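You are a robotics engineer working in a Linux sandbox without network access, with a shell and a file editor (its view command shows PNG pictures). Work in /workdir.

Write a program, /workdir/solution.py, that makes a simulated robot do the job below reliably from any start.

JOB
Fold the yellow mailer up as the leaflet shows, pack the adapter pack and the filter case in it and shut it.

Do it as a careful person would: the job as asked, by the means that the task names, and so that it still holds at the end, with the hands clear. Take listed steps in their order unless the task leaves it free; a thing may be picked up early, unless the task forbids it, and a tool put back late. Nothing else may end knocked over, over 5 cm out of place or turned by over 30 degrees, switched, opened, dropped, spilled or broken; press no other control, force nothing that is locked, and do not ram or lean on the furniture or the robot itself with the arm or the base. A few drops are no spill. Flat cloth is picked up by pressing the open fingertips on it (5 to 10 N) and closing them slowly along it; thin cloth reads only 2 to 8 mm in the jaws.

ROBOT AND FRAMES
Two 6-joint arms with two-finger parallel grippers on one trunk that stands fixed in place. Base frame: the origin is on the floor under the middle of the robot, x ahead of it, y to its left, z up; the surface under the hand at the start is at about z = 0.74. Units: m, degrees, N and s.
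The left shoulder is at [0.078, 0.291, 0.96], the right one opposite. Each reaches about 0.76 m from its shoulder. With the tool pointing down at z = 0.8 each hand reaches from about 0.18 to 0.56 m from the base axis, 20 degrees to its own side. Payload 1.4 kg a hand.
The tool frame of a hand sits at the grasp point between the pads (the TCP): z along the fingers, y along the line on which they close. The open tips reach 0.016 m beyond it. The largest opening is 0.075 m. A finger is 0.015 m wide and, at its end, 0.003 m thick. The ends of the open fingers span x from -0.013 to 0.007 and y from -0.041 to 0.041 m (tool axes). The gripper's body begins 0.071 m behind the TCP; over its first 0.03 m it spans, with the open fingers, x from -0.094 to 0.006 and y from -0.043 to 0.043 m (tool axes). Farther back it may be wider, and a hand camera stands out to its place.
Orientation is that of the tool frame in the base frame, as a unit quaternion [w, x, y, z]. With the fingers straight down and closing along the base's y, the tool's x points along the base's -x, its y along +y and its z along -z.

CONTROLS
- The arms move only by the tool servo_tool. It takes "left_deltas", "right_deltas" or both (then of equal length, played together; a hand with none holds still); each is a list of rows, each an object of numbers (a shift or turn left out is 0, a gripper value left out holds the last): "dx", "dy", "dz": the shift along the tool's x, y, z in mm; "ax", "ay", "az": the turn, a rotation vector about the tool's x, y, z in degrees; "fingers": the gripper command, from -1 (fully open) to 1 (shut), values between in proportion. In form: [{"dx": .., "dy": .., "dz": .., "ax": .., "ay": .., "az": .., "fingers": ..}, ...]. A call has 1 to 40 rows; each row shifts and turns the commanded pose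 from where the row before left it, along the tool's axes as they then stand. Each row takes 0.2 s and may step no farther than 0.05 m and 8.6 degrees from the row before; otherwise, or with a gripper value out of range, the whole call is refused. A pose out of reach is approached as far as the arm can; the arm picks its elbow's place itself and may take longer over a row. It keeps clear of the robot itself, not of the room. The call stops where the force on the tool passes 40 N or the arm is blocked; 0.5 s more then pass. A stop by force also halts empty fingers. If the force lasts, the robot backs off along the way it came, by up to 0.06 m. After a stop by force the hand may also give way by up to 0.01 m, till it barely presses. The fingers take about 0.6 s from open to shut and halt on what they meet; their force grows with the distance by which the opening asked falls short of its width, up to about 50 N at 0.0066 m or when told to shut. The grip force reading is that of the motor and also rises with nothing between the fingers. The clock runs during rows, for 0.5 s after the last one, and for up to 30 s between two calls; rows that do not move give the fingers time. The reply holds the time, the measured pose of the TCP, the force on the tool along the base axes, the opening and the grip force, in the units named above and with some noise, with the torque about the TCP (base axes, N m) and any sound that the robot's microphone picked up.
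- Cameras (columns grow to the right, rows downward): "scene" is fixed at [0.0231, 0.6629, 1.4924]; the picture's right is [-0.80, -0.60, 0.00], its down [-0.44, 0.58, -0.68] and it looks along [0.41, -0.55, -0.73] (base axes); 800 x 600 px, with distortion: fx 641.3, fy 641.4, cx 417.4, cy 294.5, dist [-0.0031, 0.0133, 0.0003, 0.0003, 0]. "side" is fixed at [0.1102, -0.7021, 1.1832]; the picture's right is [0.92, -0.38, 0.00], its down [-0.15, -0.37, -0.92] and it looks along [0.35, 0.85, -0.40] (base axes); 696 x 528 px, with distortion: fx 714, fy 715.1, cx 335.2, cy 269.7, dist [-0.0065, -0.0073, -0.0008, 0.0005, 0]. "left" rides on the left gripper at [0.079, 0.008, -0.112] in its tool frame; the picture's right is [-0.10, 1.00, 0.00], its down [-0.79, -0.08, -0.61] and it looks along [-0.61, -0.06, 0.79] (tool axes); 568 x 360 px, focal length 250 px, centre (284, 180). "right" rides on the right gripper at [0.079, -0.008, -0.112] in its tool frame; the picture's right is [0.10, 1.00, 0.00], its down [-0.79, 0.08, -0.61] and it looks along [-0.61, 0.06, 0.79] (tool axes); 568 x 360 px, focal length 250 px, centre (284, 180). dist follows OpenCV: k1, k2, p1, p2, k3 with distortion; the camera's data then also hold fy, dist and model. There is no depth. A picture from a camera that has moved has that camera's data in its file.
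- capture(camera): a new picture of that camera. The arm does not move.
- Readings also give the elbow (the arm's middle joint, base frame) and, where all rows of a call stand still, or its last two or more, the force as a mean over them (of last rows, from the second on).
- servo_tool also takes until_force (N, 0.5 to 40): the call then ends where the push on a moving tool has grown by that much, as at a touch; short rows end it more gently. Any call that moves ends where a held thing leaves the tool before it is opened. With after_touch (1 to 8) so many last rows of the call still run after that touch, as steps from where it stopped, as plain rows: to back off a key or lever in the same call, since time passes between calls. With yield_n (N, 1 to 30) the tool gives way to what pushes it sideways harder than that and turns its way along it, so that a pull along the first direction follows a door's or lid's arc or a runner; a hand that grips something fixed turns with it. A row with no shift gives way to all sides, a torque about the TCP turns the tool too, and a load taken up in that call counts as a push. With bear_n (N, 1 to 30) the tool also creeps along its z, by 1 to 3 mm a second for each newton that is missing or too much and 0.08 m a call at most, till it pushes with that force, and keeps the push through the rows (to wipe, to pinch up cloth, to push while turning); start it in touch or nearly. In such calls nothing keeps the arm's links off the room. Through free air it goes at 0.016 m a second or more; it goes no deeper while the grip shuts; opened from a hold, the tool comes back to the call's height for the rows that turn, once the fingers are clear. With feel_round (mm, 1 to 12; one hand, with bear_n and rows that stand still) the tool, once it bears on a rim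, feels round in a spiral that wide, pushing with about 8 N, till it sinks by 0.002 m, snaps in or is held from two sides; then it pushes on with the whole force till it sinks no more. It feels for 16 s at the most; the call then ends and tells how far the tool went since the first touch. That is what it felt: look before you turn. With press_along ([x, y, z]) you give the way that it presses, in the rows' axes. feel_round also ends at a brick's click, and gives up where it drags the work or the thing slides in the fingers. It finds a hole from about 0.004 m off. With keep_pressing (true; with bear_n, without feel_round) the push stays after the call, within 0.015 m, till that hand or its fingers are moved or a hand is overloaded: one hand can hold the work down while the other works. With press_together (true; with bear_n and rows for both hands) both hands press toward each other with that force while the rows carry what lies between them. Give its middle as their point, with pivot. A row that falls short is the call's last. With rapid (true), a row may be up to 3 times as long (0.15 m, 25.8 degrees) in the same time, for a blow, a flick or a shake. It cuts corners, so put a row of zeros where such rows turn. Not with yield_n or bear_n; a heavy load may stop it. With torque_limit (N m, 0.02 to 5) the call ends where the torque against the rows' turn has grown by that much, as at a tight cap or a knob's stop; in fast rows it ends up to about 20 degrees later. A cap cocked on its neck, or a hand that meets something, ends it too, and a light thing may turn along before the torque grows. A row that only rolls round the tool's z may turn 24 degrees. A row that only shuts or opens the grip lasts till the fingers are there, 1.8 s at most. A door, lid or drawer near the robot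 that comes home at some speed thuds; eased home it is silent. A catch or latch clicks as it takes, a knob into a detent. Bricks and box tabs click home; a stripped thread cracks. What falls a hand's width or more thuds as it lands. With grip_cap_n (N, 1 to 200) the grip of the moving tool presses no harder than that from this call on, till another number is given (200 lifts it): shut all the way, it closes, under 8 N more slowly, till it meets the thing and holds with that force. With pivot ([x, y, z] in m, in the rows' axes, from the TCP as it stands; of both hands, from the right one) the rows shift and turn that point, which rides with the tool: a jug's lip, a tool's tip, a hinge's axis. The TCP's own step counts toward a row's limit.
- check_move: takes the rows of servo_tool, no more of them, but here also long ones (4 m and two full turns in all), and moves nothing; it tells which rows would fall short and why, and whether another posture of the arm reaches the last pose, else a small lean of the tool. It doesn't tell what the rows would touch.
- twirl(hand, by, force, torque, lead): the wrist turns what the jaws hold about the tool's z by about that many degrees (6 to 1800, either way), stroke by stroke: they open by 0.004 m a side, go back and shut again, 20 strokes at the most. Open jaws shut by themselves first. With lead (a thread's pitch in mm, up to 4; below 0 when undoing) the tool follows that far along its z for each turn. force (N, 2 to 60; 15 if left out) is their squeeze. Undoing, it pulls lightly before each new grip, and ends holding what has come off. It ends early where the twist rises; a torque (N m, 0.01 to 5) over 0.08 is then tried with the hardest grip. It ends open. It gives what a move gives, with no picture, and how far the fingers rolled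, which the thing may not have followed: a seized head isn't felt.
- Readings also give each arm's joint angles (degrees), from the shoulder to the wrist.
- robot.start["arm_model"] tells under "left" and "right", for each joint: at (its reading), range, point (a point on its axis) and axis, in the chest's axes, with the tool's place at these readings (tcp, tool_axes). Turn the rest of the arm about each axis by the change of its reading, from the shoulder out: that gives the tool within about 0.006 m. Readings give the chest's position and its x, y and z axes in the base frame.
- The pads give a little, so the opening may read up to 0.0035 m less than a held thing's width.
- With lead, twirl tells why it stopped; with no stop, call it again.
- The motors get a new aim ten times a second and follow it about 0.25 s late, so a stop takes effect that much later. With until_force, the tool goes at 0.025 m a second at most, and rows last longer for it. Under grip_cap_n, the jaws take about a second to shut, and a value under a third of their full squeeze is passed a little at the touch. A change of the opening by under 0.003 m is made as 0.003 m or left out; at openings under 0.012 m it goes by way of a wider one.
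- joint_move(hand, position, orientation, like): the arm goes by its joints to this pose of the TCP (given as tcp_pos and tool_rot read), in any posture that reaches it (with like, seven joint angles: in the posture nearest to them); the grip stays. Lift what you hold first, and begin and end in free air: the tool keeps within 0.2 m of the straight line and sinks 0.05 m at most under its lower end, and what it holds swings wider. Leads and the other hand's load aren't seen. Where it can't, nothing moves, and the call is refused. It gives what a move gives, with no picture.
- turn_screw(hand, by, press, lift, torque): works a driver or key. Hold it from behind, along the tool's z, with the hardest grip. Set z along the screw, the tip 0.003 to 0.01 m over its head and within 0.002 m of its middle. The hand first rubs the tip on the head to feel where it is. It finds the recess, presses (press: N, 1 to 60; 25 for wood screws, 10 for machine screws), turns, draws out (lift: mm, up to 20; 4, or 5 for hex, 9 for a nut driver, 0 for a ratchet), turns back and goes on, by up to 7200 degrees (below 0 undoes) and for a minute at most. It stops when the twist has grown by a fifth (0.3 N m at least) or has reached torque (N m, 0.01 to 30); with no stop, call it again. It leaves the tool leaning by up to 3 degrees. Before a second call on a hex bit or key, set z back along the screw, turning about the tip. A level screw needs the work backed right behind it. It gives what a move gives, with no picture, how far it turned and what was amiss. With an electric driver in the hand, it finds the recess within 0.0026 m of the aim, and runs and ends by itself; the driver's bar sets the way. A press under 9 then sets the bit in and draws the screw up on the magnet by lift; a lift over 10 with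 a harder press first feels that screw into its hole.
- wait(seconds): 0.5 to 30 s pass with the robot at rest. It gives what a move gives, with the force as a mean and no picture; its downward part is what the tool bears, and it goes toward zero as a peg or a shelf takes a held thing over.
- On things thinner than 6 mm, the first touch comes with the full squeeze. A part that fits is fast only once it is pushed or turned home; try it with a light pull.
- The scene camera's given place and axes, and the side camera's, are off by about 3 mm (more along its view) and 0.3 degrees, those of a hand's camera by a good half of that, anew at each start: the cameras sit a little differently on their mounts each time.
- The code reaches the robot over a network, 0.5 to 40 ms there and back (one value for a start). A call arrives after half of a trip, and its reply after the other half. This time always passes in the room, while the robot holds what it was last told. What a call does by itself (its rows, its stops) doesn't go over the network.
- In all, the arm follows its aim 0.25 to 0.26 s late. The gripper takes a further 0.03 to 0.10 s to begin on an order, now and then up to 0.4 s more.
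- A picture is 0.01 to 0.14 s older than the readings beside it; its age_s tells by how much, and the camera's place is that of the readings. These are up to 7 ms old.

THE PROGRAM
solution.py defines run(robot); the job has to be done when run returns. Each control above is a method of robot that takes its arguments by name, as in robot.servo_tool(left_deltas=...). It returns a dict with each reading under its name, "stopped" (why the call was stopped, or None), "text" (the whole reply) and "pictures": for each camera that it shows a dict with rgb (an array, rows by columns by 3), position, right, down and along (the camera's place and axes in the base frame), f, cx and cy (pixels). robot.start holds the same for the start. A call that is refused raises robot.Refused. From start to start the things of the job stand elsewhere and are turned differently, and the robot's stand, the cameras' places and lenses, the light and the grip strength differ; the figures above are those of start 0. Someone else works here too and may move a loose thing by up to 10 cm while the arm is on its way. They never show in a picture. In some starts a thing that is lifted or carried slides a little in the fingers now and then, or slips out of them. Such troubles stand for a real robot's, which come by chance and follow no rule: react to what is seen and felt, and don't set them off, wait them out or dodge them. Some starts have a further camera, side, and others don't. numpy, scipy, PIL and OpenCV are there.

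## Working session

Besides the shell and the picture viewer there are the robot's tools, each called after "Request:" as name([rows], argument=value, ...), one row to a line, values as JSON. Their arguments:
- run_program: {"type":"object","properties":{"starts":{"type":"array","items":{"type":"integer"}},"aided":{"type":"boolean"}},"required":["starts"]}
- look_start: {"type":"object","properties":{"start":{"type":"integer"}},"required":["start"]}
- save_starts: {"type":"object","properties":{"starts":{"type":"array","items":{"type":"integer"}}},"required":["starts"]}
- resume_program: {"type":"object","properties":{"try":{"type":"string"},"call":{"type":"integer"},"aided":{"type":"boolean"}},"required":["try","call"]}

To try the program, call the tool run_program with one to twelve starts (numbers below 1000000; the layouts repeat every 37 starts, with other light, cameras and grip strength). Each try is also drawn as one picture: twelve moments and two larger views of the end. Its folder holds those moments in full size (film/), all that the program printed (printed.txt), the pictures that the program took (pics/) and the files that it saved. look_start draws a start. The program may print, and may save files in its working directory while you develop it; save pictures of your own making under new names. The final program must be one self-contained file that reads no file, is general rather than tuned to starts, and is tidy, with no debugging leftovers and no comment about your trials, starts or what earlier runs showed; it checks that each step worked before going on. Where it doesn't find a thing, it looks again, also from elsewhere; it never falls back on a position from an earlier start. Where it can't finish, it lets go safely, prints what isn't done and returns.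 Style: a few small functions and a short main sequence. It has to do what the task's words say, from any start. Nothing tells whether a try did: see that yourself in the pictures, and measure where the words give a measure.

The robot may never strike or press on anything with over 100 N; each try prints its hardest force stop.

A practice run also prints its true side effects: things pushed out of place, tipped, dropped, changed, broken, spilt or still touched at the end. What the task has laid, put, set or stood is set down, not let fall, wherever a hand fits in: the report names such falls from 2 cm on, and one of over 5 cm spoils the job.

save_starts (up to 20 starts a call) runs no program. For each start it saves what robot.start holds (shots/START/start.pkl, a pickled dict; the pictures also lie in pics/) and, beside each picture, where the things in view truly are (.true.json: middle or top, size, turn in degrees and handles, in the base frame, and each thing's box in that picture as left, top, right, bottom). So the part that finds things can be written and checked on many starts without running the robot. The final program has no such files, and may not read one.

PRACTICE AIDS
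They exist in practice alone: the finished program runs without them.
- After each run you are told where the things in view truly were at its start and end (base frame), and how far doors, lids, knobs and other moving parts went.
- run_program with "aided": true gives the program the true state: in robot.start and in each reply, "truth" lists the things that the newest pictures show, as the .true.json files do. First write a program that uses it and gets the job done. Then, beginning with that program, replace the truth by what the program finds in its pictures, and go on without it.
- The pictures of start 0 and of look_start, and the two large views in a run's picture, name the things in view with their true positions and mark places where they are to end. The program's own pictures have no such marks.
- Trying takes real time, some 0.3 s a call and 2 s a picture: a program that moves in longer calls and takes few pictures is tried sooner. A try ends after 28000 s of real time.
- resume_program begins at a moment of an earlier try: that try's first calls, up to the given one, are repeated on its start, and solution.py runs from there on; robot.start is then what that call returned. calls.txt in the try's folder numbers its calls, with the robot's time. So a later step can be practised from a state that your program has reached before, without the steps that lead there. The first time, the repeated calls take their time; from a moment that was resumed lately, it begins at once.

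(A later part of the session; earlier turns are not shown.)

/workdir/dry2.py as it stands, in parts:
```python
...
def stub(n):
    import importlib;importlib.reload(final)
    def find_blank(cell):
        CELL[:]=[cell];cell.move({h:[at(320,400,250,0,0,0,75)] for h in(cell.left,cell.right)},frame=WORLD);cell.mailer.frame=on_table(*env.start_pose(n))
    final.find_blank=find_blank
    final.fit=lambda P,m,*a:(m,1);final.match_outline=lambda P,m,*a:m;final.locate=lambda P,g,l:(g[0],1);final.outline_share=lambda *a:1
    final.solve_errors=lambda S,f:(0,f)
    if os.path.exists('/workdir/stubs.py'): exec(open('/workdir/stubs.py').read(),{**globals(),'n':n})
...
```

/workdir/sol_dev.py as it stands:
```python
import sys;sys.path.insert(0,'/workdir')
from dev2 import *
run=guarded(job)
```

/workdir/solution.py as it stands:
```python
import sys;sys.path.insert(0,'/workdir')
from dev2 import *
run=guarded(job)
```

```bash
cd /workdir; sed -i 's/def find_blank(cell):/def find_blank(cell,a=0):/; s/final.match_outline=lambda P,m,\*a:m;/final.match_outline=lambda P,m,*a:m;final.match_tilt=lambda P,m:m;/' dry2.py; cmp solution.py sol_dev.py; timeout 500 python dry2.py 14 2>&1 | tail -30; cp final.py old/final_079.py
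```

```text
  solved 0.0 [5, 5] [306.  61.  26.] [306.  61.  26.]
   drag 1 [306.  61.  26.] [360. 215.  26.] gap 27
   drag 2 [360. 215.  26.] [360. 215.  10.] gap 18
   drag 1 [360. 215.  10.] [380. 224.  10.] gap 18
slide the mailer within reach x3
  solved 0.0 [5, 5] [380. 224.  10.] [306.  61.  26.]
   box to [392. 140.  10.]
   turn good adapter pack [ 251. -255.  170.] [ 251. -255.   80.]
dry 14 300 calls 567 s [11.2 11.2 23.9  6.   6. ] 
```

Request:
run_program(starts=[31,15,14,3,10,11,13,16,17,18,19,20], aided=true)

```text
start 31: the program ran to its end; ended at 656 s after 300 calls; force stops 0; side effects: none; picture: runs/081_start31/film.png
truly, at the start (base frame, m): yellow mailer middle [0.318, 0.261, 0.741], turned -56.0 degrees; adapter pack middle [0.538, -0.079, 0.753], turned -115.0 degrees; yellow mailer inside top [0.321, 0.263, 0.743], turned -56.0 degrees; filter case middle [0.456, -0.041, 0.752], turned -115.0 degrees; yellow mailer front wall middle [0.246, 0.213, 0.741], turned to 0.0 degrees (shut 90.0, open 0.0); yellow mailer left outer wall middle [0.252, 0.36, 0.741], turned to -0.0 degrees (shut 90.0, open 0.0); yellow mailer left front ear middle [0.186, 0.305, 0.741], turned to -0.0 degrees (shut 90.0, open 0.0); yellow mailer back wall middle [0.39, 0.309, 0.741], turned to -0.0 degrees (shut 90.0, open 0.0); yellow mailer left wall top middle [0.233, 0.388, 0.741], turned to 0.0 degrees (shut 90.0, open 0.0); yellow mailer left back ear middle [0.328, 0.4, 0.741], turned to 0.0 degrees (shut 90.0, open 0.0); yellow mailer left inner wall middle [0.215, 0.416, 0.741], turned to 0.0 degrees (shut 90.0, open 0.0); yellow mailer right outer wall middle [0.384, 0.162, 0.741], turned to -0.0 degrees (shut 90.0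, open 0.0); yellow mailer right front ear middle [0.307, 0.122, 0.741], turned to -0.0 degrees (shut 90.0, open 0.0); yellow mailer right back ear middle [0.45, 0.217, 0.741], turned to 0.0 degrees (shut 90.0, open 0.0); yellow mailer right wall top middle [0.402, 0.134, 0.741], turned to 0.0 degrees (shut 90.0, open 0.0); yellow mailer lid middle [0.462, 0.356, 0.741], turned to -0.0 degrees (shut 90.0, open 0.0)
truly, at the end (base frame, m): yellow mailer middle [0.398, 0.131, 0.741], turned -81.0 degrees; adapter pack middle [0.389, 0.164, 0.752], turned -81.0 degrees; yellow mailer inside top [0.402, 0.131, 0.743], turned -81.0 degrees; filter case middle [0.407, 0.098, 0.751], turned -171.0 degrees; yellow mailer left wall top middle [0.386, 0.215, 0.803], turned to 83.2 degrees (shut 90.0, open 0.0); yellow mailer right wall top middle [0.411, 0.047, 0.803], turned to 82.7 degrees (shut 90.0, open 0.0); yellow mailer left front ear middle [0.354, 0.21, 0.771], turned to 89.5 degrees (shut 90.0, open 0.0); yellow mailer right front ear middle [0.38, 0.042, 0.771], turned to 89.5 degrees (shut 90.0, open 0.0); yellow mailer left outer wall middle [0.385, 0.218, 0.772], turned to 89.6 degrees (shut 90.0, open 0.0); yellow mailer right outer wall middle [0.412, 0.043, 0.772], turned to 89.6 degrees (shut 90.0, open 0.0); yellow mailer left lid wing middle [0.388, 0.206, 0.778], turned to 92.8 degrees (shut 90.0, open 0.0); yellow mailer left inner wall middle [0.386, 0.211, 0.773], turned to 96.1 degrees (shut 90.0, open 0.0); yellow mailer right lid wing middle [0.411, 0.054, 0.778], turned to 89.0 degrees (shut 90.0, open 0.0); yellow mailer right inner wall middle [0.411, 0.05, 0.773], turned to 96.6 degrees (shut 90.0, open 0.0); yellow mailer left back ear middle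 [0.416, 0.22, 0.77], turned to 89.5 degrees (shut 90.0, open 0.0); yellow mailer right back ear middle [0.442, 0.051, 0.77], turned to 89.5 degrees (shut 90.0, open 0.0)
truly, parts that move: yellow mailer front wall turns from 90 (shut) to 0 (open) degrees: 0 at the start, 0 to 141.3 on the way, 89.2 at the end; yellow mailer left outer wall turns from 90 (shut) to 0 (open) degrees: -0 at the start, -0 to 90.4 on the way, 89.6 at the end; yellow mailer left front ear turns from 90 (shut) to 0 (open) degrees: -0 at the start, -13.4 to 141.8 on the way, 89.5 at the end; yellow mailer back wall turns from 90 (shut) to 0 (open) degrees: -0 at the start, -0.2 to 154.3 on the way, 91.2 at the end; yellow mailer left wall top turns from 90 (shut) to 0 (open) degrees: 0 at the start, -0.3 to 99.4 on the way, 83.2 at the end; yellow mailer left back ear turns from 90 (shut) to 0 (open) degrees: 0 at the start, -52.2 to 141.7 on the way, 89.5 at the end; yellow mailer left inner wall turns from 90 (shut) to 0 (open) degrees: 0 at the start, 0 to 105.7 on the way, 96.1 at the end; yellow mailer right outer wall turns from 90 (shut) to 0 (open) degrees: -0 at the start, -0.1 to 90.4 on the way, 89.6 at the end
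  solved 2.5 [5, 5] [315.8 264.9  34.2] [318. 261.  34.]
slide the mailer within reach x3
  solved 2.8 [5, 5] [397.7 260.6  14.8] [399. 255.  14.]
  !STOP 152 roll_side stopped in row 2 (left hand): the held thing left the tool; the commanded pose is now the measured o
  !STOP 291 shut_lid stopped in row 4 (left hand): the held thing left the tool; the commanded pose is now the measured o

start 15: the program ran to its end; ended at 149 s after 98 calls; force stops 0; side effects: none; picture: runs/081_start15/film.png
truly, at the start (base frame, m): yellow mailer middle [0.417, 0.052, 0.741], turned -146.0 degrees; adapter pack middle [0.485, -0.379, 0.753], turned -107.0 degrees; yellow mailer inside top [0.419, 0.048, 0.743], turned -146.0 degrees; filter case middle [0.399, -0.352, 0.752], turned -107.0 degrees; yellow mailer left front ear middle [0.461, 0.184, 0.741], turned to -0.0 degrees (shut 90.0, open 0.0); goods tray middle [0.442, -0.366, 0.746], turned -107.0 degrees; yellow mailer front wall middle [0.369, 0.124, 0.741], turned to 0.0 degrees (shut 90.0, open 0.0); yellow mailer right front ear middle [0.278, 0.062, 0.741], turned to -0.0 degrees (shut 90.0, open 0.0); yellow mailer left outer wall middle [0.516, 0.118, 0.741], turned to -0.0 degrees (shut 90.0, open 0.0); yellow mailer left wall top middle [0.544, 0.137, 0.741], turned to 0.0 degrees (shut 90.0, open 0.0); yellow mailer left inner wall middle [0.572, 0.155, 0.741], turned to 0.0 degrees (shut 90.0, open 0.0)
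truly, at the end (base frame, m): yellow mailer middle [0.404, 0.133, 0.742], turned -85.0 degrees; adapter pack middle [0.485, -0.379, 0.753], turned -107.0 degrees; yellow mailer inside top [0.408, 0.134, 0.743], turned -85.0 degrees; filter case middle [0.399, -0.352, 0.752], turned -107.0 degrees; yellow mailer left front ear middle [0.309, 0.235, 0.742], turned to 0.2 degrees (shut 90.0, open 0.0); yellow mailer right front ear middle [0.328, 0.016, 0.742], turned to 0.4 degrees (shut 90.0, open 0.0); yellow mailer right wall top middle [0.417, -0.019, 0.742], turned to 0.2 degrees (shut 90.0, open 0.0); yellow mailer right outer wall middle [0.415, 0.015, 0.741], turned to -0.0 degrees (shut 90.0, open 0.0); yellow mailer right inner wall middle [0.42, -0.052, 0.742], turned to 0.1 degrees (shut 90.0, open 0.0); yellow mailer left outer wall middle [0.394, 0.252, 0.741], turned to -0.0 degrees (shut 90.0, open 0.0); yellow mailer left wall top middle [0.391, 0.286, 0.742], turned to 0.3 degrees (shut 90.0, open 0.0); yellow mailer left inner wall middle [0.388, 0.319, 0.742], turned to 0.0 degrees (shut 90.0, open 0.0); yellow mailer front wall middle [0.318, 0.126, 0.742], turned to 0.2 degrees (shut 90.0, open 0.0); yellow mailer right back ear middle [0.499, 0.031, 0.742], turned to 0.3 degrees (shut 90.0, open 0.0); yellow mailer left back ear middle [0.48, 0.25, 0.742], turned to 0.1 degrees (shut 90.0, open 0.0); yellow mailer back wall middle [0.491, 0.141, 0.741], turned to 0.0 degrees (shut 90.0, open 0.0)
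truly, parts that move: yellow mailer left front ear turns from 90 (shut) to 0 (open) degrees: -0 at the start, -0 to 0.2 on the way, 0.2 at the end; yellow mailer front wall turns from 90 (shut) to 0 (open) degrees: 0 at the start, 0 to 0.2 on the way, 0.2 at the end; yellow mailer right front ear turns from 90 (shut) to 0 (open) degrees: -0 at the start, -0 to 0.4 on the way, 0.4 at the end; yellow mailer left outer wall turns from 90 (shut) to 0 (open) degrees: -0 at the start, -0 to 0.5 on the way, -0 at the end; yellow mailer left wall top turns from 90 (shut) to 0 (open) degrees: 0 at the start, 0 to 0.3 on the way, 0.3 at the end; yellow mailer left inner wall turns from 90 (shut) to 0 (open) degrees: 0 at the start, 0 to 0.1 on the way, 0 at the end; yellow mailer right lid wing turns from 90 (shut) to 0 (open) degrees: 0 at the start, 0 to 0.2 on the way, 0.2 at the end; yellow mailer right back ear turns from 90 (shut) to 0 (open) degrees: 0 at the start, 0 to 0.3 on the way, 0.3 at the end
  solved 1.7 [5, 5] [412.8  50.4 -56.3] [417.  52. -56.]
slide the mailer within reach x10
ENDED Failed('could not slide the mailer within reach') ['job:90', 'lay_out:1447', 'make_room:1441', 'achieve:97', 'achieve:1433']

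start 14: the program ran to its end; ended at 676 s after 328 calls; force stops 0; side effects: none; picture: runs/081_start14/film.png
truly, at the start (base frame, m): yellow mailer middle [0.306, 0.061, 0.741], turned -64.0 degrees; adapter pack middle [0.251, -0.255, 0.753], turned 80.0 degrees; yellow mailer inside top [0.31, 0.063, 0.743], turned -64.0 degrees; filter case middle [0.34, -0.271, 0.752], turned 80.0 degrees; goods tray middle [0.295, -0.263, 0.746], turned 80.0 degrees; yellow mailer front wall middle [0.228, 0.023, 0.741], turned to 0.0 degrees (shut 90.0, open 0.0); yellow mailer left front ear middle [0.181, 0.122, 0.741], turned to -0.0 degrees (shut 90.0, open 0.0); yellow mailer left outer wall middle [0.254, 0.168, 0.741], turned to -0.0 degrees (shut 90.0, open 0.0); yellow mailer back wall middle [0.384, 0.099, 0.741], turned to -0.0 degrees (shut 90.0, open 0.0); yellow mailer right front ear middle [0.278, -0.075, 0.741], turned to -0.0 degrees (shut 90.0, open 0.0); yellow mailer left wall top middle [0.239, 0.198, 0.741], turned to 0.0 degrees (shut 90.0, open 0.0); yellow mailer right outer wall middle [0.359, -0.046, 0.741], turned to -0.0 degrees (shut 90.0, open 0.0); yellow mailer left back ear middle [0.334, 0.197, 0.741], turned to 0.0 degrees (shut 90.0, open 0.0); yellow mailer right inner wall middle [0.388, -0.106, 0.741], turned to 0.0 degrees (shut 90.0, open 0.0); yellow mailer left inner wall middle [0.224, 0.228, 0.741], turned to 0.0 degrees (shut 90.0, open 0.0); yellow mailer right wall top middle [0.374, -0.076, 0.741], turned to 0.0 degrees (shut 90.0, open 0.0)
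truly, at the end (base frame, m): yellow mailer middle [0.418, 0.14, 0.741], turned -80.0 degrees; adapter pack middle [0.411, 0.175, 0.752], turned 100.0 degrees; yellow mailer inside top [0.422, 0.14, 0.743], turned -80.0 degrees; filter case middle [0.425, 0.106, 0.751], turned 99.0 degrees; yellow mailer left wall top middle [0.403, 0.224, 0.803], turned to 83.7 degrees (shut 90.0, open 0.0); yellow mailer right wall top middle [0.433, 0.056, 0.803], turned to 81.7 degrees (shut 90.0, open 0.0); yellow mailer left front ear middle [0.371, 0.218, 0.771], turned to 89.5 degrees (shut 90.0, open 0.0); yellow mailer right front ear middle [0.401, 0.05, 0.771], turned to 89.5 degrees (shut 90.0, open 0.0); yellow mailer left outer wall middle [0.402, 0.227, 0.772], turned to 89.6 degrees (shut 90.0, open 0.0); yellow mailer left lid wing middle [0.405, 0.216, 0.778], turned to 89.9 degrees (shut 90.0, open 0.0); yellow mailer left inner wall middle [0.404, 0.22, 0.773], turned to 95.6 degrees (shut 90.0, open 0.0); yellow mailer right outer wall middle [0.433, 0.053, 0.772], turned to 89.6 degrees (shut 90.0, open 0.0); yellow mailer right lid wing middle [0.432, 0.065, 0.778], turned to 91.7 degrees (shut 90.0, open 0.0); yellow mailer right inner wall middle [0.432, 0.06, 0.773], turned to 97.5 degrees (shut 90.0, open 0.0); yellow mailer left back ear middle [0.433, 0.229, 0.77], turned to 89.5 degrees (shut 90.0, open 0.0); yellow mailer right back ear middle [0.463, 0.061, 0.77], turned to 89.5 degrees (shut 90.0, open 0.0)
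truly, parts that move: yellow mailer front wall turns from 90 (shut) to 0 (open) degrees: 0 at the start, 0 to 140.3 on the way, 89.2 at the end; yellow mailer left front ear turns from 90 (shut) to 0 (open) degrees: -0 at the start, -11.3 to 143.3 on the way, 89.5 at the end; yellow mailer left outer wall turns from 90 (shut) to 0 (open) degrees: -0 at the start, -0 to 90.4 on the way, 89.6 at the end; yellow mailer back wall turns from 90 (shut) to 0 (open) degrees: -0 at the start, -0.2 to 154.7 on the way, 91.2 at the end; yellow mailer right front ear turns from 90 (shut) to 0 (open) degrees: -0 at the start, -11.3 to 141.3 on the way, 89.5 at the end; yellow mailer left wall top turns from 90 (shut) to 0 (open) degrees: 0 at the start, -0.4 to 99.4 on the way, 83.7 at the end; yellow mailer right outer wall turns from 90 (shut) to 0 (open) degrees: -0 at the start, -0.1 to 90.4 on the way, 89.6 at the end; yellow mailer left back ear turns from 90 (shut) to 0 (open) degrees: 0 at the start, -53.5 to 141.8 on the way, 89.5 at the end
  solved 2.4 [5, 5] [303.5  59.3  26.3] [306.  61.  26.]
slide the mailer within reach x4
  solved 2.5 [5, 5] [342.8 134.   11.1] [345. 135.  11.]
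  !STOP 83 catch_front_wall stopped in row 9 (left hand): the arm was blocked (arm near the robot's body); the commanded pose is
fold the front wall: the arm stopped: stopped in row 9 (left hand): the arm was blocked (arm near the robot's body); the commanded pose is now the measured one
  !KEY 84 back_off left  ow 3: the arm would meet the robot's body; short by 0.015 m and 0.0 degrees)
  !KEY 85 back_off left  ow 1: the arm would meet the robot's body; short by 0.037 m and 0.0 degrees)
  !KEY 86 back_off left  ow 1: the arm would meet the robot's body; short by 0.05 m and 0.0 degrees)
  !KEY 87 back_off left  ow 1: the arm would meet the robot's body; short by 0.049 m and 0.0 degrees)
  !KEY 88 back_off left  ow 1: the arm would meet the robot's body; short by 0.05 m and 0.0 degrees)
  !KEY 89 back_off left  ow 1: the arm would meet the robot's body; short by 0.05 m and 0.0 degrees)

start 3: the program ran to its end; ended at 829 s after 380 calls; force stops 0; side effects: none; picture: runs/081_start3/film.png
truly, at the start (base frame, m): yellow mailer middle [0.515, 0.279, 0.741], turned -90.0 degrees; adapter pack middle [0.462, -0.115, 0.753], turned 92.0 degrees; yellow mailer inside top [0.519, 0.279, 0.743], turned -90.0 degrees; filter case middle [0.552, -0.112, 0.752], turned 92.0 degrees; yellow mailer left front ear middle [0.429, 0.389, 0.741], turned to -0.0 degrees (shut 90.0, open 0.0); yellow mailer left inner wall middle [0.514, 0.465, 0.741], turned to 0.0 degrees (shut 90.0, open 0.0); yellow mailer left wall top middle [0.514, 0.432, 0.741], turned to 0.0 degrees (shut 90.0, open 0.0); yellow mailer left outer wall middle [0.514, 0.398, 0.741], turned to -0.0 degrees (shut 90.0, open 0.0); yellow mailer front wall middle [0.428, 0.279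, 0.741], turned to 0.0 degrees (shut 90.0, open 0.0); goods tray middle [0.507, -0.113, 0.746], turned 92.0 degrees; yellow mailer left back ear middle [0.6, 0.389, 0.741], turned to 0.0 degrees (shut 90.0, open 0.0)
truly, at the end (base frame, m): yellow mailer middle [0.431, 0.132, 0.741], turned -82.0 degrees; adapter pack middle [0.423, 0.167, 0.752], turned 99.0 degrees; yellow mailer inside top [0.435, 0.132, 0.743], turned -82.0 degrees; filter case middle [0.433, 0.097, 0.751], turned 99.0 degrees; yellow mailer right wall top middle [0.443, 0.047, 0.803], turned to 81.5 degrees (shut 90.0, open 0.0); yellow mailer left wall top middle [0.419, 0.216, 0.803], turned to 83.6 degrees (shut 90.0, open 0.0); yellow mailer right front ear middle [0.411, 0.043, 0.771], turned to 89.5 degrees (shut 90.0, open 0.0); yellow mailer left front ear middle [0.387, 0.212, 0.771], turned to 89.5 degrees (shut 90.0, open 0.0); yellow mailer right outer wall middle [0.443, 0.044, 0.772], turned to 89.6 degrees (shut 90.0, open 0.0); yellow mailer left outer wall middle [0.418, 0.219, 0.772], turned to 89.6 degrees (shut 90.0, open 0.0); yellow mailer right lid wing middle [0.442, 0.056, 0.778], turned to 91.3 degrees (shut 90.0, open 0.0); yellow mailer right inner wall middle [0.442, 0.051, 0.774], turned to 97.8 degrees (shut 90.0, open 0.0); yellow mailer left lid wing middle [0.421, 0.207, 0.778], turned to 92.2 degrees (shut 90.0, open 0.0); yellow mailer left inner wall middle [0.419, 0.212, 0.773], turned to 95.7 degrees (shut 90.0, open 0.0); yellow mailer right back ear middle [0.473, 0.052, 0.77], turned to 89.5 degrees (shut 90.0, open 0.0); yellow mailer left back ear middle [0.449, 0.22, 0.77], turned to 89.5 degrees (shut 90.0, open 0.0)
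truly, parts that move: yellow mailer left front ear turns from 90 (shut) to 0 (open) degrees: -0 at the start, -10.4 to 143 on the way, 89.5 at the end; yellow mailer left inner wall turns from 90 (shut) to 0 (open) degrees: 0 at the start, 0 to 109.7 on the way, 95.7 at the end; yellow mailer left wall top turns from 90 (shut) to 0 (open) degrees: 0 at the start, -0.2 to 99.3 on the way, 83.6 at the end; yellow mailer left outer wall turns from 90 (shut) to 0 (open) degrees: -0 at the start, -4.1 to 90.4 on the way, 89.6 at the end; yellow mailer front wall turns from 90 (shut) to 0 (open) degrees: 0 at the start, 0 to 139.9 on the way, 89.2 at the end; yellow mailer left back ear turns from 90 (shut) to 0 (open) degrees: 0 at the start, -50.4 to 146.4 on the way, 89.5 at the end; yellow mailer right front ear turns from 90 (shut) to 0 (open) degrees: -0 at the start, -10.4 to 142.4 on the way, 89.5 at the end; yellow mailer back wall turns from 90 (shut) to 0 (open) degrees: -0 at the start, -0.2 to 153.8 on the way, 91.2 at the end
  solved 2.8 [5, 5] [507.3 288.2   1.1] [515. 279.   0.]
slide the mailer within reach x4
  solved 2.5 [5, 5] [423.7 203.5   7.5] [430. 194.   7.]
fold the front wall x8
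fold the right ears x2
  !STOP 371 shut_lid stopped in row 4 (left hand): the held thing left the tool; the commanded pose is now the measured o

start 10: the program ran to its end; ended at 649 s after 309 calls; force stops 0; side effects: none; picture: runs/081_start10/film.png
truly, at the start (base frame, m): yellow mailer middle [0.406, 0.107, 0.741], turned -61.0 degrees; adapter pack middle [0.429, -0.177, 0.753], turned -106.0 degrees; yellow mailer inside top [0.409, 0.109, 0.743], turned -61.0 degrees; filter case middle [0.343, -0.152, 0.752], turned -106.0 degrees; goods tray middle [0.386, -0.164, 0.746], turned -106.0 degrees; yellow mailer left outer wall middle [0.348, 0.211, 0.741], turned to -0.0 degrees (shut 90.0, open 0.0); yellow mailer left wall top middle [0.331, 0.24, 0.741], turned to 0.0 degrees (shut 90.0, open 0.0); yellow mailer left front ear middle [0.277, 0.161, 0.741], turned to -0.0 degrees (shut 90.0, open 0.0); yellow mailer left inner wall middle [0.315, 0.269, 0.741], turned to 0.0 degrees (shut 90.0, open 0.0); yellow mailer left back ear middle [0.427, 0.245, 0.741], turned to 0.0 degrees (shut 90.0, open 0.0); yellow mailer front wall middle [0.33, 0.065, 0.741], turned to 0.0 degrees (shut 90.0, open 0.0); yellow mailer right front ear middle [0.385, -0.031, 0.741], turned to -0.0 degrees (shut 90.0, open 0.0); yellow mailer back wall middle [0.482, 0.149, 0.741], turned to -0.0 degrees (shut 90.0, open 0.0); yellow mailer right inner wall middle [0.496, -0.056, 0.741], turned to 0.0 degrees (shut 90.0, open 0.0); yellow mailer right wall top middle [0.48, -0.027, 0.741], turned to 0.0 degrees (shut 90.0, open 0.0); yellow mailer left lid wing middle [0.508, 0.278, 0.741], turned to 0.0 degrees (shut 90.0, open 0.0)
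truly, at the end (base frame, m): yellow mailer middle [0.408, 0.132, 0.741], turned -81.0 degrees; adapter pack middle [0.4, 0.165, 0.752], turned -80.0 degrees; yellow mailer inside top [0.412, 0.133, 0.743], turned -81.0 degrees; filter case middle [0.416, 0.1, 0.751], turned -79.0 degrees; yellow mailer left wall top middle [0.395, 0.216, 0.803], turned to 83.9 degrees (shut 90.0, open 0.0); yellow mailer right wall top middle [0.421, 0.048, 0.803], turned to 81.8 degrees (shut 90.0, open 0.0); yellow mailer right front ear middle [0.39, 0.043, 0.771], turned to 89.5 degrees (shut 90.0, open 0.0); yellow mailer left front ear middle [0.363, 0.211, 0.771], turned to 89.5 degrees (shut 90.0, open 0.0); yellow mailer left outer wall middle [0.394, 0.219, 0.772], turned to 89.6 degrees (shut 90.0, open 0.0); yellow mailer right outer wall middle [0.422, 0.045, 0.772], turned to 89.6 degrees (shut 90.0, open 0.0); yellow mailer left lid wing middle [0.396, 0.208, 0.778], turned to 89.0 degrees (shut 90.0, open 0.0); yellow mailer right lid wing middle [0.421, 0.056, 0.778], turned to 90.6 degrees (shut 90.0, open 0.0); yellow mailer left inner wall middle [0.395, 0.212, 0.773], turned to 95.4 degrees (shut 90.0, open 0.0); yellow mailer right inner wall middle [0.421, 0.052, 0.773], turned to 97.4 degrees (shut 90.0, open 0.0); yellow mailer left back ear middle [0.425, 0.221, 0.77], turned to 89.5 degrees (shut 90.0, open 0.0); yellow mailer right back ear middle [0.452, 0.053, 0.77], turned to 89.5 degrees (shut 90.0, open 0.0)
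truly, parts that move: yellow mailer left outer wall turns from 90 (shut) to 0 (open) degrees: -0 at the start, -0.1 to 90.4 on the way, 89.6 at the end; yellow mailer left wall top turns from 90 (shut) to 0 (open) degrees: 0 at the start, -0.4 to 98.9 on the way, 83.9 at the end; yellow mailer left front ear turns from 90 (shut) to 0 (open) degrees: -0 at the start, -8.8 to 146.5 on the way, 89.5 at the end; yellow mailer left inner wall turns from 90 (shut) to 0 (open) degrees: 0 at the start, 0 to 109.9 on the way, 95.4 at the end; yellow mailer left back ear turns from 90 (shut) to 0 (open) degrees: 0 at the start, -52.9 to 140 on the way, 89.5 at the end; yellow mailer front wall turns from 90 (shut) to 0 (open) degrees: 0 at the start, 0 to 139.2 on the way, 89.2 at the end; yellow mailer right front ear turns from 90 (shut) to 0 (open) degrees: -0 at the start, -8.8 to 144.7 on the way, 89.5 at the end; yellow mailer back wall turns from 90 (shut) to 0 (open) degrees: -0 at the start, -0.2 to 154.6 on the way, 91.2 at the end
  solved 2.9 [5, 5] [405.  107.5  29.2] [406. 107.  29.]
slide the mailer within reach x2
  solved 1.8 [5, 5] [396.4 137.   14.5] [398. 134.  14.]
  !STOP 199 bring stopped in row 1 (right hand): the held thing left the tool; the commanded pose is now the measured 
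pack the adapter pack: the arm stopped: stopped in row 1 (right hand): the held thing left the tool; the commanded pose is now the measured one
pack the adapter pack x2

start 11: the program ran to its end; ended at 658 s after 314 calls; force stops 0; side effects: none; picture: runs/081_start11/film.png
truly, at the start (base frame, m): yellow mailer middle [0.353, 0.088, 0.741], turned -95.0 degrees; adapter pack middle [0.471, -0.262, 0.753], turned 155.0 degrees; yellow mailer inside top [0.357, 0.088, 0.743], turned -95.0 degrees; filter case middle [0.509, -0.18, 0.752], turned 155.0 degrees; yellow mailer front wall middle [0.267, 0.095, 0.741], turned to 0.0 degrees (shut 90.0, open 0.0); yellow mailer left front ear middle [0.277, 0.205, 0.741], turned to -0.0 degrees (shut 90.0, open 0.0); yellow mailer left outer wall middle [0.363, 0.207, 0.741], turned to -0.0 degrees (shut 90.0, open 0.0); yellow mailer right inner wall middle [0.338, -0.098, 0.741], turned to 0.0 degrees (shut 90.0, open 0.0); yellow mailer left wall top middle [0.366, 0.24, 0.741], turned to 0.0 degrees (shut 90.0, open 0.0); yellow mailer back wall middle [0.44, 0.081, 0.741], turned to -0.0 degrees (shut 90.0, open 0.0); yellow mailer right wall top middle [0.34, -0.064, 0.741], turned to 0.0 degrees (shut 90.0, open 0.0); goods tray middle [0.49, -0.221, 0.746], turned 155.0 degrees; yellow mailer left back ear middle [0.448, 0.19, 0.741], turned to 0.0 degrees (shut 90.0, open 0.0); yellow mailer right front ear middle [0.259, -0.014, 0.741], turned to -0.0 degrees (shut 90.0, open 0.0); yellow mailer left inner wall middle [0.369, 0.273, 0.741], turned to 0.0 degrees (shut 90.0, open 0.0); yellow mailer right outer wall middle [0.343, -0.031, 0.741], turned to -0.0 degrees (shut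 90.0, open 0.0)
truly, at the end (base frame, m): yellow mailer middle [0.402, 0.134, 0.741], turned -82.0 degrees; adapter pack middle [0.392, 0.168, 0.752], turned 99.0 degrees; yellow mailer inside top [0.406, 0.135, 0.743], turned -82.0 degrees; filter case middle [0.403, 0.099, 0.751], turned 99.0 degrees; yellow mailer left wall top middle [0.391, 0.219, 0.803], turned to 83.3 degrees (shut 90.0, open 0.0); yellow mailer right wall top middle [0.413, 0.05, 0.803], turned to 81.7 degrees (shut 90.0, open 0.0); yellow mailer left front ear middle [0.359, 0.214, 0.771], turned to 89.5 degrees (shut 90.0, open 0.0); yellow mailer right front ear middle [0.381, 0.046, 0.771], turned to 89.5 degrees (shut 90.0, open 0.0); yellow mailer left outer wall middle [0.39, 0.222, 0.772], turned to 89.6 degrees (shut 90.0, open 0.0); yellow mailer right outer wall middle [0.414, 0.047, 0.772], turned to 89.6 degrees (shut 90.0, open 0.0); yellow mailer right lid wing middle [0.413, 0.058, 0.778], turned to 89.2 degrees (shut 90.0, open 0.0); yellow mailer left lid wing middle [0.392, 0.209, 0.778], turned to 93.8 degrees (shut 90.0, open 0.0); yellow mailer left inner wall middle [0.391, 0.215, 0.773], turned to 96.0 degrees (shut 90.0, open 0.0); yellow mailer right inner wall middle [0.413, 0.054, 0.773], turned to 97.6 degrees (shut 90.0, open 0.0); yellow mailer left back ear middle [0.421, 0.223, 0.77], turned to 89.5 degrees (shut 90.0, open 0.0); yellow mailer right back ear middle [0.444, 0.054, 0.77], turned to 89.5 degrees (shut 90.0, open 0.0)
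truly, parts that move: yellow mailer front wall turns from 90 (shut) to 0 (open) degrees: 0 at the start, 0 to 139.1 on the way, 89.2 at the end; yellow mailer left front ear turns from 90 (shut) to 0 (open) degrees: -0 at the start, -8.7 to 144 on the way, 89.5 at the end; yellow mailer left outer wall turns from 90 (shut) to 0 (open) degrees: -0 at the start, -0.1 to 90.4 on the way, 89.6 at the end; yellow mailer right inner wall turns from 90 (shut) to 0 (open) degrees: 0 at the start, -0.1 to 107.7 on the way, 97.6 at the end; yellow mailer left wall top turns from 90 (shut) to 0 (open) degrees: 0 at the start, -0.5 to 98.9 on the way, 83.3 at the end; yellow mailer back wall turns from 90 (shut) to 0 (open) degrees: -0 at the start, -0.2 to 154.9 on the way, 91.2 at the end; yellow mailer right wall top turns from 90 (shut) to 0 (open) degrees: 0 at the start, -0.6 to 99.5 on the way, 81.7 at the end; yellow mailer left back ear turns from 90 (shut) to 0 (open) degrees: 0 at the start, -54 to 142.8 on the way, 89.5 at the end
  solved 1.8 [5, 5] [350.2  84.7  -5.5] [353.  88.  -5.]
slide the mailer within reach x5
  solved 1.8 [5, 5] [387.  135.1   5.6] [391. 140.   6.]
fold the front wall x3

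start 13: the program ran to its end; ended at 633 s after 299 calls; force stops 0; side effects: none; picture: runs/081_start13/film.png
truly, at the start (base frame, m): yellow mailer middle [0.33, 0.175, 0.741], turned -123.0 degrees; adapter pack middle [0.526, -0.135, 0.753], turned -90.0 degrees; yellow mailer inside top [0.333, 0.173, 0.743], turned -123.0 degrees; filter case middle [0.436, -0.135, 0.752], turned -90.0 degrees; yellow mailer front wall middle [0.257, 0.223, 0.741], turned to 0.0 degrees (shut 90.0, open 0.0); yellow mailer left front ear middle [0.319, 0.314, 0.741], turned to -0.0 degrees (shut 90.0, open 0.0); yellow mailer right front ear middle [0.198, 0.131, 0.741], turned to -0.0 degrees (shut 90.0, open 0.0); yellow mailer left outer wall middle [0.395, 0.275, 0.741], turned to -0.0 degrees (shut 90.0, open 0.0); yellow mailer left wall top middle [0.414, 0.303, 0.741], turned to 0.0 degrees (shut 90.0, open 0.0); yellow mailer left inner wall middle [0.432, 0.331, 0.741], turned to 0.0 degrees (shut 90.0, open 0.0); yellow mailer right outer wall middle [0.264, 0.076, 0.741], turned to -0.0 degrees (shut 90.0, open 0.0); yellow mailer right wall top middle [0.245, 0.048, 0.741], turned to 0.0 degrees (shut 90.0, open 0.0); yellow mailer back wall middle [0.402, 0.127, 0.741], turned to -0.0 degrees (shut 90.0, open 0.0); yellow mailer left back ear middle [0.462, 0.22, 0.741], turned to 0.0 degrees (shut 90.0, open 0.0); yellow mailer right inner wall middle [0.227, 0.02, 0.741], turned to 0.0 degrees (shut 90.0, open 0.0); yellow mailer right back ear middle [0.341, 0.037, 0.741], turned to 0.0 degrees (shut 90.0, open 0.0)
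truly, at the end (base frame, m): yellow mailer middle [0.397, 0.152, 0.741], turned -81.0 degrees; yellow mailer inside top [0.401, 0.152, 0.743], turned -81.0 degrees; filter case middle [0.4, 0.117, 0.751], turned -80.0 degrees; yellow mailer left wall top middle [0.384, 0.236, 0.803], turned to 83.9 degrees (shut 90.0, open 0.0); yellow mailer right wall top middle [0.411, 0.068, 0.803], turned to 81.9 degrees (shut 90.0, open 0.0); yellow mailer left front ear middle [0.352, 0.231, 0.771], turned to 89.5 degrees (shut 90.0, open 0.0); yellow mailer right front ear middle [0.379, 0.063, 0.771], turned to 89.5 degrees (shut 90.0, open 0.0); yellow mailer left outer wall middle [0.383, 0.239, 0.772], turned to 89.6 degrees (shut 90.0, open 0.0); yellow mailer right outer wall middle [0.411, 0.064, 0.772], turned to 89.6 degrees (shut 90.0, open 0.0); yellow mailer left lid wing middle [0.386, 0.227, 0.778], turned to 91.1 degrees (shut 90.0, open 0.0); yellow mailer left inner wall middle [0.384, 0.232, 0.773], turned to 95.4 degrees (shut 90.0, open 0.0); yellow mailer right lid wing middle [0.41, 0.077, 0.778], turned to 92.5 degrees (shut 90.0, open 0.0); yellow mailer right inner wall middle [0.41, 0.071, 0.773], turned to 97.4 degrees (shut 90.0, open 0.0); yellow mailer left back ear middle [0.414, 0.241, 0.77], turned to 89.5 degrees (shut 90.0, open 0.0); yellow mailer right back ear middle [0.441, 0.073, 0.77], turned to 89.5 degrees (shut 90.0, open 0.0); yellow mailer lid middle [0.397, 0.152, 0.8], turned to 91.2 degrees (shut 90.0, open 0.0)
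truly, parts that move: yellow mailer front wall turns from 90 (shut) to 0 (open) degrees: 0 at the start, 0 to 137.8 on the way, 89.2 at the end; yellow mailer left front ear turns from 90 (shut) to 0 (open) degrees: -0 at the start, -6 to 145.3 on the way, 89.5 at the end; yellow mailer right front ear turns from 90 (shut) to 0 (open) degrees: -0 at the start, -6 to 142.8 on the way, 89.5 at the end; yellow mailer left outer wall turns from 90 (shut) to 0 (open) degrees: -0 at the start, -0.1 to 90.4 on the way, 89.6 at the end; yellow mailer left wall top turns from 90 (shut) to 0 (open) degrees: 0 at the start, -0.4 to 97.9 on the way, 83.9 at the end; yellow mailer left inner wall turns from 90 (shut) to 0 (open) degrees: 0 at the start, -0.1 to 106.7 on the way, 95.4 at the end; yellow mailer right outer wall turns from 90 (shut) to 0 (open) degrees: -0 at the start, -0.1 to 90.4 on the way, 89.6 at the end; yellow mailer right wall top turns from 90 (shut) to 0 (open) degrees: 0 at the start, -0.6 to 99.5 on the way, 81.9 at the end
  solved 1.8 [5, 5] [336.1 173.1 -33.7] [330. 175. -33.]
slide the mailer within reach x4
  solved 1.9 [5, 5] [392.6 155.1   7.4] [386. 155.   7.]

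start 16: the program ran to its end; ended at 629 s after 297 calls; force stops 0; side effects: none; picture: runs/081_start16/film.png
truly, at the start (base frame, m): yellow mailer middle [0.337, 0.166, 0.741], turned -92.0 degrees; adapter pack middle [0.298, -0.19, 0.753], turned 34.0 degrees; yellow mailer inside top [0.341, 0.166, 0.743], turned -92.0 degrees; filter case middle [0.349, -0.264, 0.752], turned 34.0 degrees; goods tray middle [0.323, -0.227, 0.746], turned 34.0 degrees; yellow mailer right inner wall middle [0.329, -0.02, 0.741], turned to 0.0 degrees (shut 90.0, open 0.0); yellow mailer front wall middle [0.251, 0.17, 0.741], turned to 0.0 degrees (shut 90.0, open 0.0); yellow mailer right wall top middle [0.331, 0.013, 0.741], turned to 0.0 degrees (shut 90.0, open 0.0); yellow mailer right front ear middle [0.247, 0.06, 0.741], turned to -0.0 degrees (shut 90.0, open 0.0); yellow mailer left front ear middle [0.256, 0.28, 0.741], turned to -0.0 degrees (shut 90.0, open 0.0); yellow mailer right outer wall middle [0.332, 0.047, 0.741], turned to -0.0 degrees (shut 90.0, open 0.0); yellow mailer left outer wall middle [0.342, 0.285, 0.741], turned to -0.0 degrees (shut 90.0, open 0.0); yellow mailer back wall middle [0.424, 0.162, 0.741], turned to -0.0 degrees (shut 90.0, open 0.0); yellow mailer right back ear middle [0.418, 0.053, 0.741], turned to 0.0 degrees (shut 90.0, open 0.0); yellow mailer left wall top middle [0.344, 0.319, 0.741], turned to 0.0 degrees (shut 90.0, open 0.0); yellow mailer left back ear middle [0.428, 0.272, 0.741], turned to 0.0 degrees (shut 90.0, open 0.0)
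truly, at the end (base frame, m): yellow mailer middle [0.412, 0.141, 0.741], turned -81.0 degrees; adapter pack middle [0.408, 0.173, 0.752], turned 100.0 degrees; yellow mailer inside top [0.416, 0.141, 0.743], turned -81.0 degrees; filter case middle [0.42, 0.103, 0.751], turned 10.0 degrees; yellow mailer right wall top middle [0.426, 0.056, 0.803], turned to 81.8 degrees (shut 90.0, open 0.0); yellow mailer left wall top middle [0.398, 0.225, 0.803], turned to 84.1 degrees (shut 90.0, open 0.0); yellow mailer right front ear middle [0.394, 0.051, 0.771], turned to 89.5 degrees (shut 90.0, open 0.0); yellow mailer left front ear middle [0.367, 0.219, 0.771], turned to 89.5 degrees (shut 90.0, open 0.0); yellow mailer right outer wall middle [0.426, 0.053, 0.772], turned to 89.6 degrees (shut 90.0, open 0.0); yellow mailer left outer wall middle [0.398, 0.228, 0.772], turned to 89.6 degrees (shut 90.0, open 0.0); yellow mailer right lid wing middle [0.425, 0.064, 0.778], turned to 89.0 degrees (shut 90.0, open 0.0); yellow mailer left lid wing middle [0.4, 0.217, 0.778], turned to 89.0 degrees (shut 90.0, open 0.0); yellow mailer right inner wall middle [0.425, 0.06, 0.773], turned to 97.4 degrees (shut 90.0, open 0.0); yellow mailer left inner wall middle [0.399, 0.221, 0.773], turned to 95.2 degrees (shut 90.0, open 0.0); yellow mailer right back ear middle [0.456, 0.061, 0.77], turned to 89.5 degrees (shut 90.0, open 0.0); yellow mailer left back ear middle [0.429, 0.229, 0.77], turned to 89.5 degrees (shut 90.0, open 0.0)
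truly, parts that move: yellow mailer right inner wall turns from 90 (shut) to 0 (open) degrees: 0 at the start, 0 to 110 on the way, 97.4 at the end; yellow mailer front wall turns from 90 (shut) to 0 (open) degrees: 0 at the start, 0 to 139.6 on the way, 89.2 at the end; yellow mailer right wall top turns from 90 (shut) to 0 (open) degrees: 0 at the start, -0.6 to 99.1 on the way, 81.8 at the end; yellow mailer right front ear turns from 90 (shut) to 0 (open) degrees: -0 at the start, -9.8 to 140.5 on the way, 89.5 at the end; yellow mailer left front ear turns from 90 (shut) to 0 (open) degrees: -0 at the start, -9.8 to 141.5 on the way, 89.5 at the end; yellow mailer right outer wall turns from 90 (shut) to 0 (open) degrees: -0 at the start, -0.1 to 90.4 on the way, 89.6 at the end; yellow mailer left outer wall turns from 90 (shut) to 0 (open) degrees: -0 at the start, -0.1 to 90.4 on the way, 89.6 at the end; yellow mailer back wall turns from 90 (shut) to 0 (open) degrees: -0 at the start, -0.2 to 153.6 on the way, 91.2 at the end
  solved 2.1 [5, 5] [337.1 161.7  -3. ] [337. 166.  -2.]
slide the mailer within reach x4
  solved 2.3 [5, 5] [387.7 138.3   7.5] [390. 146.   8.]

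start 17: the program ran to its end; ended at 662 s after 315 calls; force stops 0; side effects: none; picture: runs/081_start17/film.png
truly, at the start (base frame, m): yellow mailer middle [0.366, 0.257, 0.741], turned -103.0 degrees; adapter pack middle [0.347, -0.202, 0.753], turned 171.0 degrees; yellow mailer inside top [0.37, 0.256, 0.743], turned -103.0 degrees; filter case middle [0.362, -0.113, 0.752], turned 171.0 degrees; yellow mailer front wall middle [0.282, 0.276, 0.741], turned to 0.0 degrees (shut 90.0, open 0.0); yellow mailer left front ear middle [0.307, 0.383, 0.741], turned to -0.0 degrees (shut 90.0, open 0.0); yellow mailer right front ear middle [0.259, 0.169, 0.741], turned to -0.0 degrees (shut 90.0, open 0.0); yellow mailer left outer wall middle [0.393, 0.373, 0.741], turned to -0.0 degrees (shut 90.0, open 0.0); yellow mailer right outer wall middle [0.34, 0.141, 0.741], turned to -0.0 degrees (shut 90.0, open 0.0); yellow mailer back wall middle [0.451, 0.238, 0.741], turned to -0.0 degrees (shut 90.0, open 0.0); yellow mailer left wall top middle [0.4, 0.406, 0.741], turned to 0.0 degrees (shut 90.0, open 0.0); yellow mailer right wall top middle [0.333, 0.108, 0.741], turned to 0.0 degrees (shut 90.0, open 0.0); yellow mailer left back ear middle [0.474, 0.346, 0.741], turned to 0.0 degrees (shut 90.0, open 0.0); yellow mailer right back ear middle [0.426, 0.131, 0.741], turned to 0.0 degrees (shut 90.0, open 0.0); yellow mailer left inner wall middle [0.407, 0.439, 0.741], turned to 0.0 degrees (shut 90.0, open 0.0); yellow mailer right inner wall middle [0.325, 0.076, 0.741], turned to 0.0 degrees (shut 90.0, open 0.0)
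truly, at the end (base frame, m): yellow mailer middle [0.41, 0.138, 0.741], turned -80.0 degrees; adapter pack middle [0.4, 0.172, 0.752], turned 102.0 degrees; yellow mailer inside top [0.414, 0.138, 0.743], turned -80.0 degrees; filter case middle [0.414, 0.105, 0.751], turned -169.0 degrees; yellow mailer left wall top middle [0.395, 0.222, 0.803], turned to 83.5 degrees (shut 90.0, open 0.0); yellow mailer right wall top middle [0.425, 0.054, 0.803], turned to 81.8 degrees (shut 90.0, open 0.0); yellow mailer left front ear middle [0.363, 0.216, 0.771], turned to 89.5 degrees (shut 90.0, open 0.0); yellow mailer right front ear middle [0.393, 0.048, 0.771], turned to 89.5 degrees (shut 90.0, open 0.0); yellow mailer left outer wall middle [0.394, 0.225, 0.772], turned to 89.6 degrees (shut 90.0, open 0.0); yellow mailer right outer wall middle [0.425, 0.051, 0.772], turned to 89.6 degrees (shut 90.0, open 0.0); yellow mailer right lid wing middle [0.424, 0.063, 0.778], turned to 92.3 degrees (shut 90.0, open 0.0); yellow mailer left inner wall middle [0.395, 0.218, 0.773], turned to 95.8 degrees (shut 90.0, open 0.0); yellow mailer right inner wall middle [0.424, 0.058, 0.773], turned to 97.4 degrees (shut 90.0, open 0.0); yellow mailer left lid wing middle [0.397, 0.211, 0.778], turned to 97.7 degrees (shut 90.0, open 0.0); yellow mailer left back ear middle [0.425, 0.227, 0.77], turned to 89.5 degrees (shut 90.0, open 0.0); yellow mailer right back ear middle [0.455, 0.059, 0.77], turned to 89.5 degrees (shut 90.0, open 0.0)
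truly, parts that move: yellow mailer front wall turns from 90 (shut) to 0 (open) degrees: 0 at the start, 0 to 139.7 on the way, 89.2 at the end; yellow mailer left front ear turns from 90 (shut) to 0 (open) degrees: -0 at the start, -9.9 to 145.1 on the way, 89.5 at the end; yellow mailer right front ear turns from 90 (shut) to 0 (open) degrees: -0 at the start, -9.9 to 142.9 on the way, 89.5 at the end; yellow mailer left outer wall turns from 90 (shut) to 0 (open) degrees: -0 at the start, -0 to 90.4 on the way, 89.6 at the end; yellow mailer right outer wall turns from 90 (shut) to 0 (open) degrees: -0 at the start, -0.1 to 90.4 on the way, 89.6 at the end; yellow mailer back wall turns from 90 (shut) to 0 (open) degrees: -0 at the start, -0.2 to 154.5 on the way, 91.2 at the end; yellow mailer left wall top turns from 90 (shut) to 0 (open) degrees: 0 at the start, -0.4 to 99.3 on the way, 83.5 at the end; yellow mailer right wall top turns from 90 (shut) to 0 (open) degrees: 0 at the start, -0.5 to 99.4 on the way, 81.8 at the end
  solved 2.5 [5, 5] [353.8 260.  -12.2] [366. 257. -13.]
slide the mailer within reach x5
  solved 2.2 [5, 5] [390.4 169.3   8.4] [403. 165.   8.]
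  !STOP 170 roll_side stopped in row 3 (left hand): the held thing left the tool; the commanded pose is now the measured o

start 18: the program ran to its end; ended at 151 s after 98 calls; force stops 0; side effects: none; picture: runs/081_start18/film.png
truly, at the start (base frame, m): yellow mailer middle [0.438, 0.139, 0.741], turned -117.0 degrees; adapter pack middle [0.598, -0.159, 0.753], turned -113.0 degrees; yellow mailer inside top [0.441, 0.137, 0.743], turned -117.0 degrees; filter case middle [0.515, -0.124, 0.752], turned -113.0 degrees; yellow mailer front wall middle [0.361, 0.179, 0.741], turned to 0.0 degrees (shut 90.0, open 0.0); yellow mailer right front ear middle [0.311, 0.08, 0.741], turned to -0.0 degrees (shut 90.0, open 0.0); yellow mailer left front ear middle [0.412, 0.276, 0.741], turned to -0.0 degrees (shut 90.0, open 0.0); yellow mailer right outer wall middle [0.383, 0.033, 0.741], turned to -0.0 degrees (shut 90.0, open 0.0); yellow mailer right wall top middle [0.368, 0.003, 0.741], turned to 0.0 degrees (shut 90.0, open 0.0); yellow mailer right inner wall middle [0.352, -0.027, 0.741], turned to 0.0 degrees (shut 90.0, open 0.0); yellow mailer left outer wall middle [0.492, 0.245, 0.741], turned to -0.0 degrees (shut 90.0, open 0.0); yellow mailer back wall middle [0.515, 0.099, 0.741], turned to -0.0 degrees (shut 90.0, open 0.0); yellow mailer left wall top middle [0.508, 0.275, 0.741], turned to 0.0 degrees (shut 90.0, open 0.0); yellow mailer right back ear middle [0.463, 0.002, 0.741], turned to 0.0 degrees (shut 90.0, open 0.0); yellow mailer left inner wall middle [0.523, 0.304, 0.741], turned to 0.0 degrees (shut 90.0, open 0.0); yellow mailer left back ear middle [0.564, 0.197, 0.741], turned to 0.0 degrees (shut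 90.0, open 0.0)
truly, at the end (base frame, m): yellow mailer middle [0.387, 0.156, 0.741], turned -86.0 degrees; adapter pack middle [0.598, -0.159, 0.753], turned -113.0 degrees; yellow mailer inside top [0.391, 0.156, 0.743], turned -86.0 degrees; filter case middle [0.515, -0.124, 0.752], turned -113.0 degrees; yellow mailer left front ear middle [0.294, 0.259, 0.742], turned to 0.1 degrees (shut 90.0, open 0.0); yellow mailer right front ear middle [0.31, 0.04, 0.742], turned to 0.3 degrees (shut 90.0, open 0.0); yellow mailer right wall top middle [0.399, 0.004, 0.742], turned to 0.2 degrees (shut 90.0, open 0.0); yellow mailer right outer wall middle [0.396, 0.037, 0.741], turned to -0.0 degrees (shut 90.0, open 0.0); yellow mailer right inner wall middle [0.401, -0.03, 0.742], turned to 0.0 degrees (shut 90.0, open 0.0); yellow mailer left outer wall middle [0.378, 0.275, 0.741], turned to -0.0 degrees (shut 90.0, open 0.0); yellow mailer left wall top middle [0.376, 0.308, 0.742], turned to 0.3 degrees (shut 90.0, open 0.0); yellow mailer left inner wall middle [0.373, 0.342, 0.742], turned to 0.0 degrees (shut 90.0, open 0.0); yellow mailer front wall middle [0.301, 0.149, 0.742], turned to 0.3 degrees (shut 90.0, open 0.0); yellow mailer right back ear middle [0.481, 0.053, 0.742], turned to 0.3 degrees (shut 90.0, open 0.0); yellow mailer left back ear middle [0.464, 0.272, 0.742], turned to 0.1 degrees (shut 90.0, open 0.0); yellow mailer back wall middle [0.474, 0.163, 0.741], turned to 0.0 degrees (shut 90.0, open 0.0)
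truly, parts that move: yellow mailer front wall turns from 90 (shut) to 0 (open) degrees: 0 at the start, 0 to 0.3 on the way, 0.3 at the end; yellow mailer right front ear turns from 90 (shut) to 0 (open) degrees: -0 at the start, -0 to 0.3 on the way, 0.3 at the end; yellow mailer left front ear turns from 90 (shut) to 0 (open) degrees: -0 at the start, -0 to 0.1 on the way, 0.1 at the end; yellow mailer right outer wall turns from 90 (shut) to 0 (open) degrees: -0 at the start, -0 to 0.5 on the way, -0 at the end; yellow mailer right wall top turns from 90 (shut) to 0 (open) degrees: 0 at the start, 0 to 0.2 on the way, 0.2 at the end; yellow mailer right inner wall turns from 90 (shut) to 0 (open) degrees: 0 at the start, 0 to 0 on the way, 0 at the end; yellow mailer left outer wall turns from 90 (shut) to 0 (open) degrees: -0 at the start, -0 to 0.2 on the way, -0 at the end; yellow mailer back wall turns from 90 (shut) to 0 (open) degrees: -0 at the start, -0 to -0 on the way, 0 at the end
  solved 2.8 [5, 5] [430.1 143.9 -26.7] [438. 139. -27.]
slide the mailer within reach x10
ENDED Failed('could not slide the mailer within reach') ['job:90', 'lay_out:1447', 'make_room:1441', 'achieve:97', 'achieve:1433']

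start 19: the program ran to its end; ended at 645 s after 302 calls; force stops 0; side effects: none; picture: runs/081_start19/film.png
truly, at the start (base frame, m): yellow mailer middle [0.453, 0.165, 0.741], turned -54.0 degrees; adapter pack middle [0.422, -0.238, 0.753], turned -129.0 degrees; yellow mailer inside top [0.456, 0.167, 0.743], turned -54.0 degrees; filter case middle [0.352, -0.181, 0.752], turned -129.0 degrees; yellow mailer left front ear middle [0.319, 0.203, 0.741], turned to -0.0 degrees (shut 90.0, open 0.0); yellow mailer front wall middle [0.383, 0.113, 0.741], turned to 0.0 degrees (shut 90.0, open 0.0); yellow mailer left outer wall middle [0.383, 0.261, 0.741], turned to -0.0 degrees (shut 90.0, open 0.0); yellow mailer left wall top middle [0.363, 0.288, 0.741], turned to 0.0 degrees (shut 90.0, open 0.0); yellow mailer left inner wall middle [0.343, 0.315, 0.741], turned to 0.0 degrees (shut 90.0, open 0.0); yellow mailer left back ear middle [0.457, 0.304, 0.741], turned to 0.0 degrees (shut 90.0, open 0.0); yellow mailer back wall middle [0.523, 0.216, 0.741], turned to -0.0 degrees (shut 90.0, open 0.0); yellow mailer right front ear middle [0.449, 0.025, 0.741], turned to -0.0 degrees (shut 90.0, open 0.0); yellow mailer right outer wall middle [0.523, 0.068, 0.741], turned to -0.0 degrees (shut 90.0, open 0.0); yellow mailer right wall top middle [0.543, 0.041, 0.741], turned to 0.0 degrees (shut 90.0, open 0.0); yellow mailer right back ear middle [0.587, 0.126, 0.741], turned to 0.0 degrees (shut 90.0, open 0.0); yellow mailer left lid wing middle [0.534, 0.347, 0.741], turned to 0.0 degrees (shut 90.0, open 0.0)
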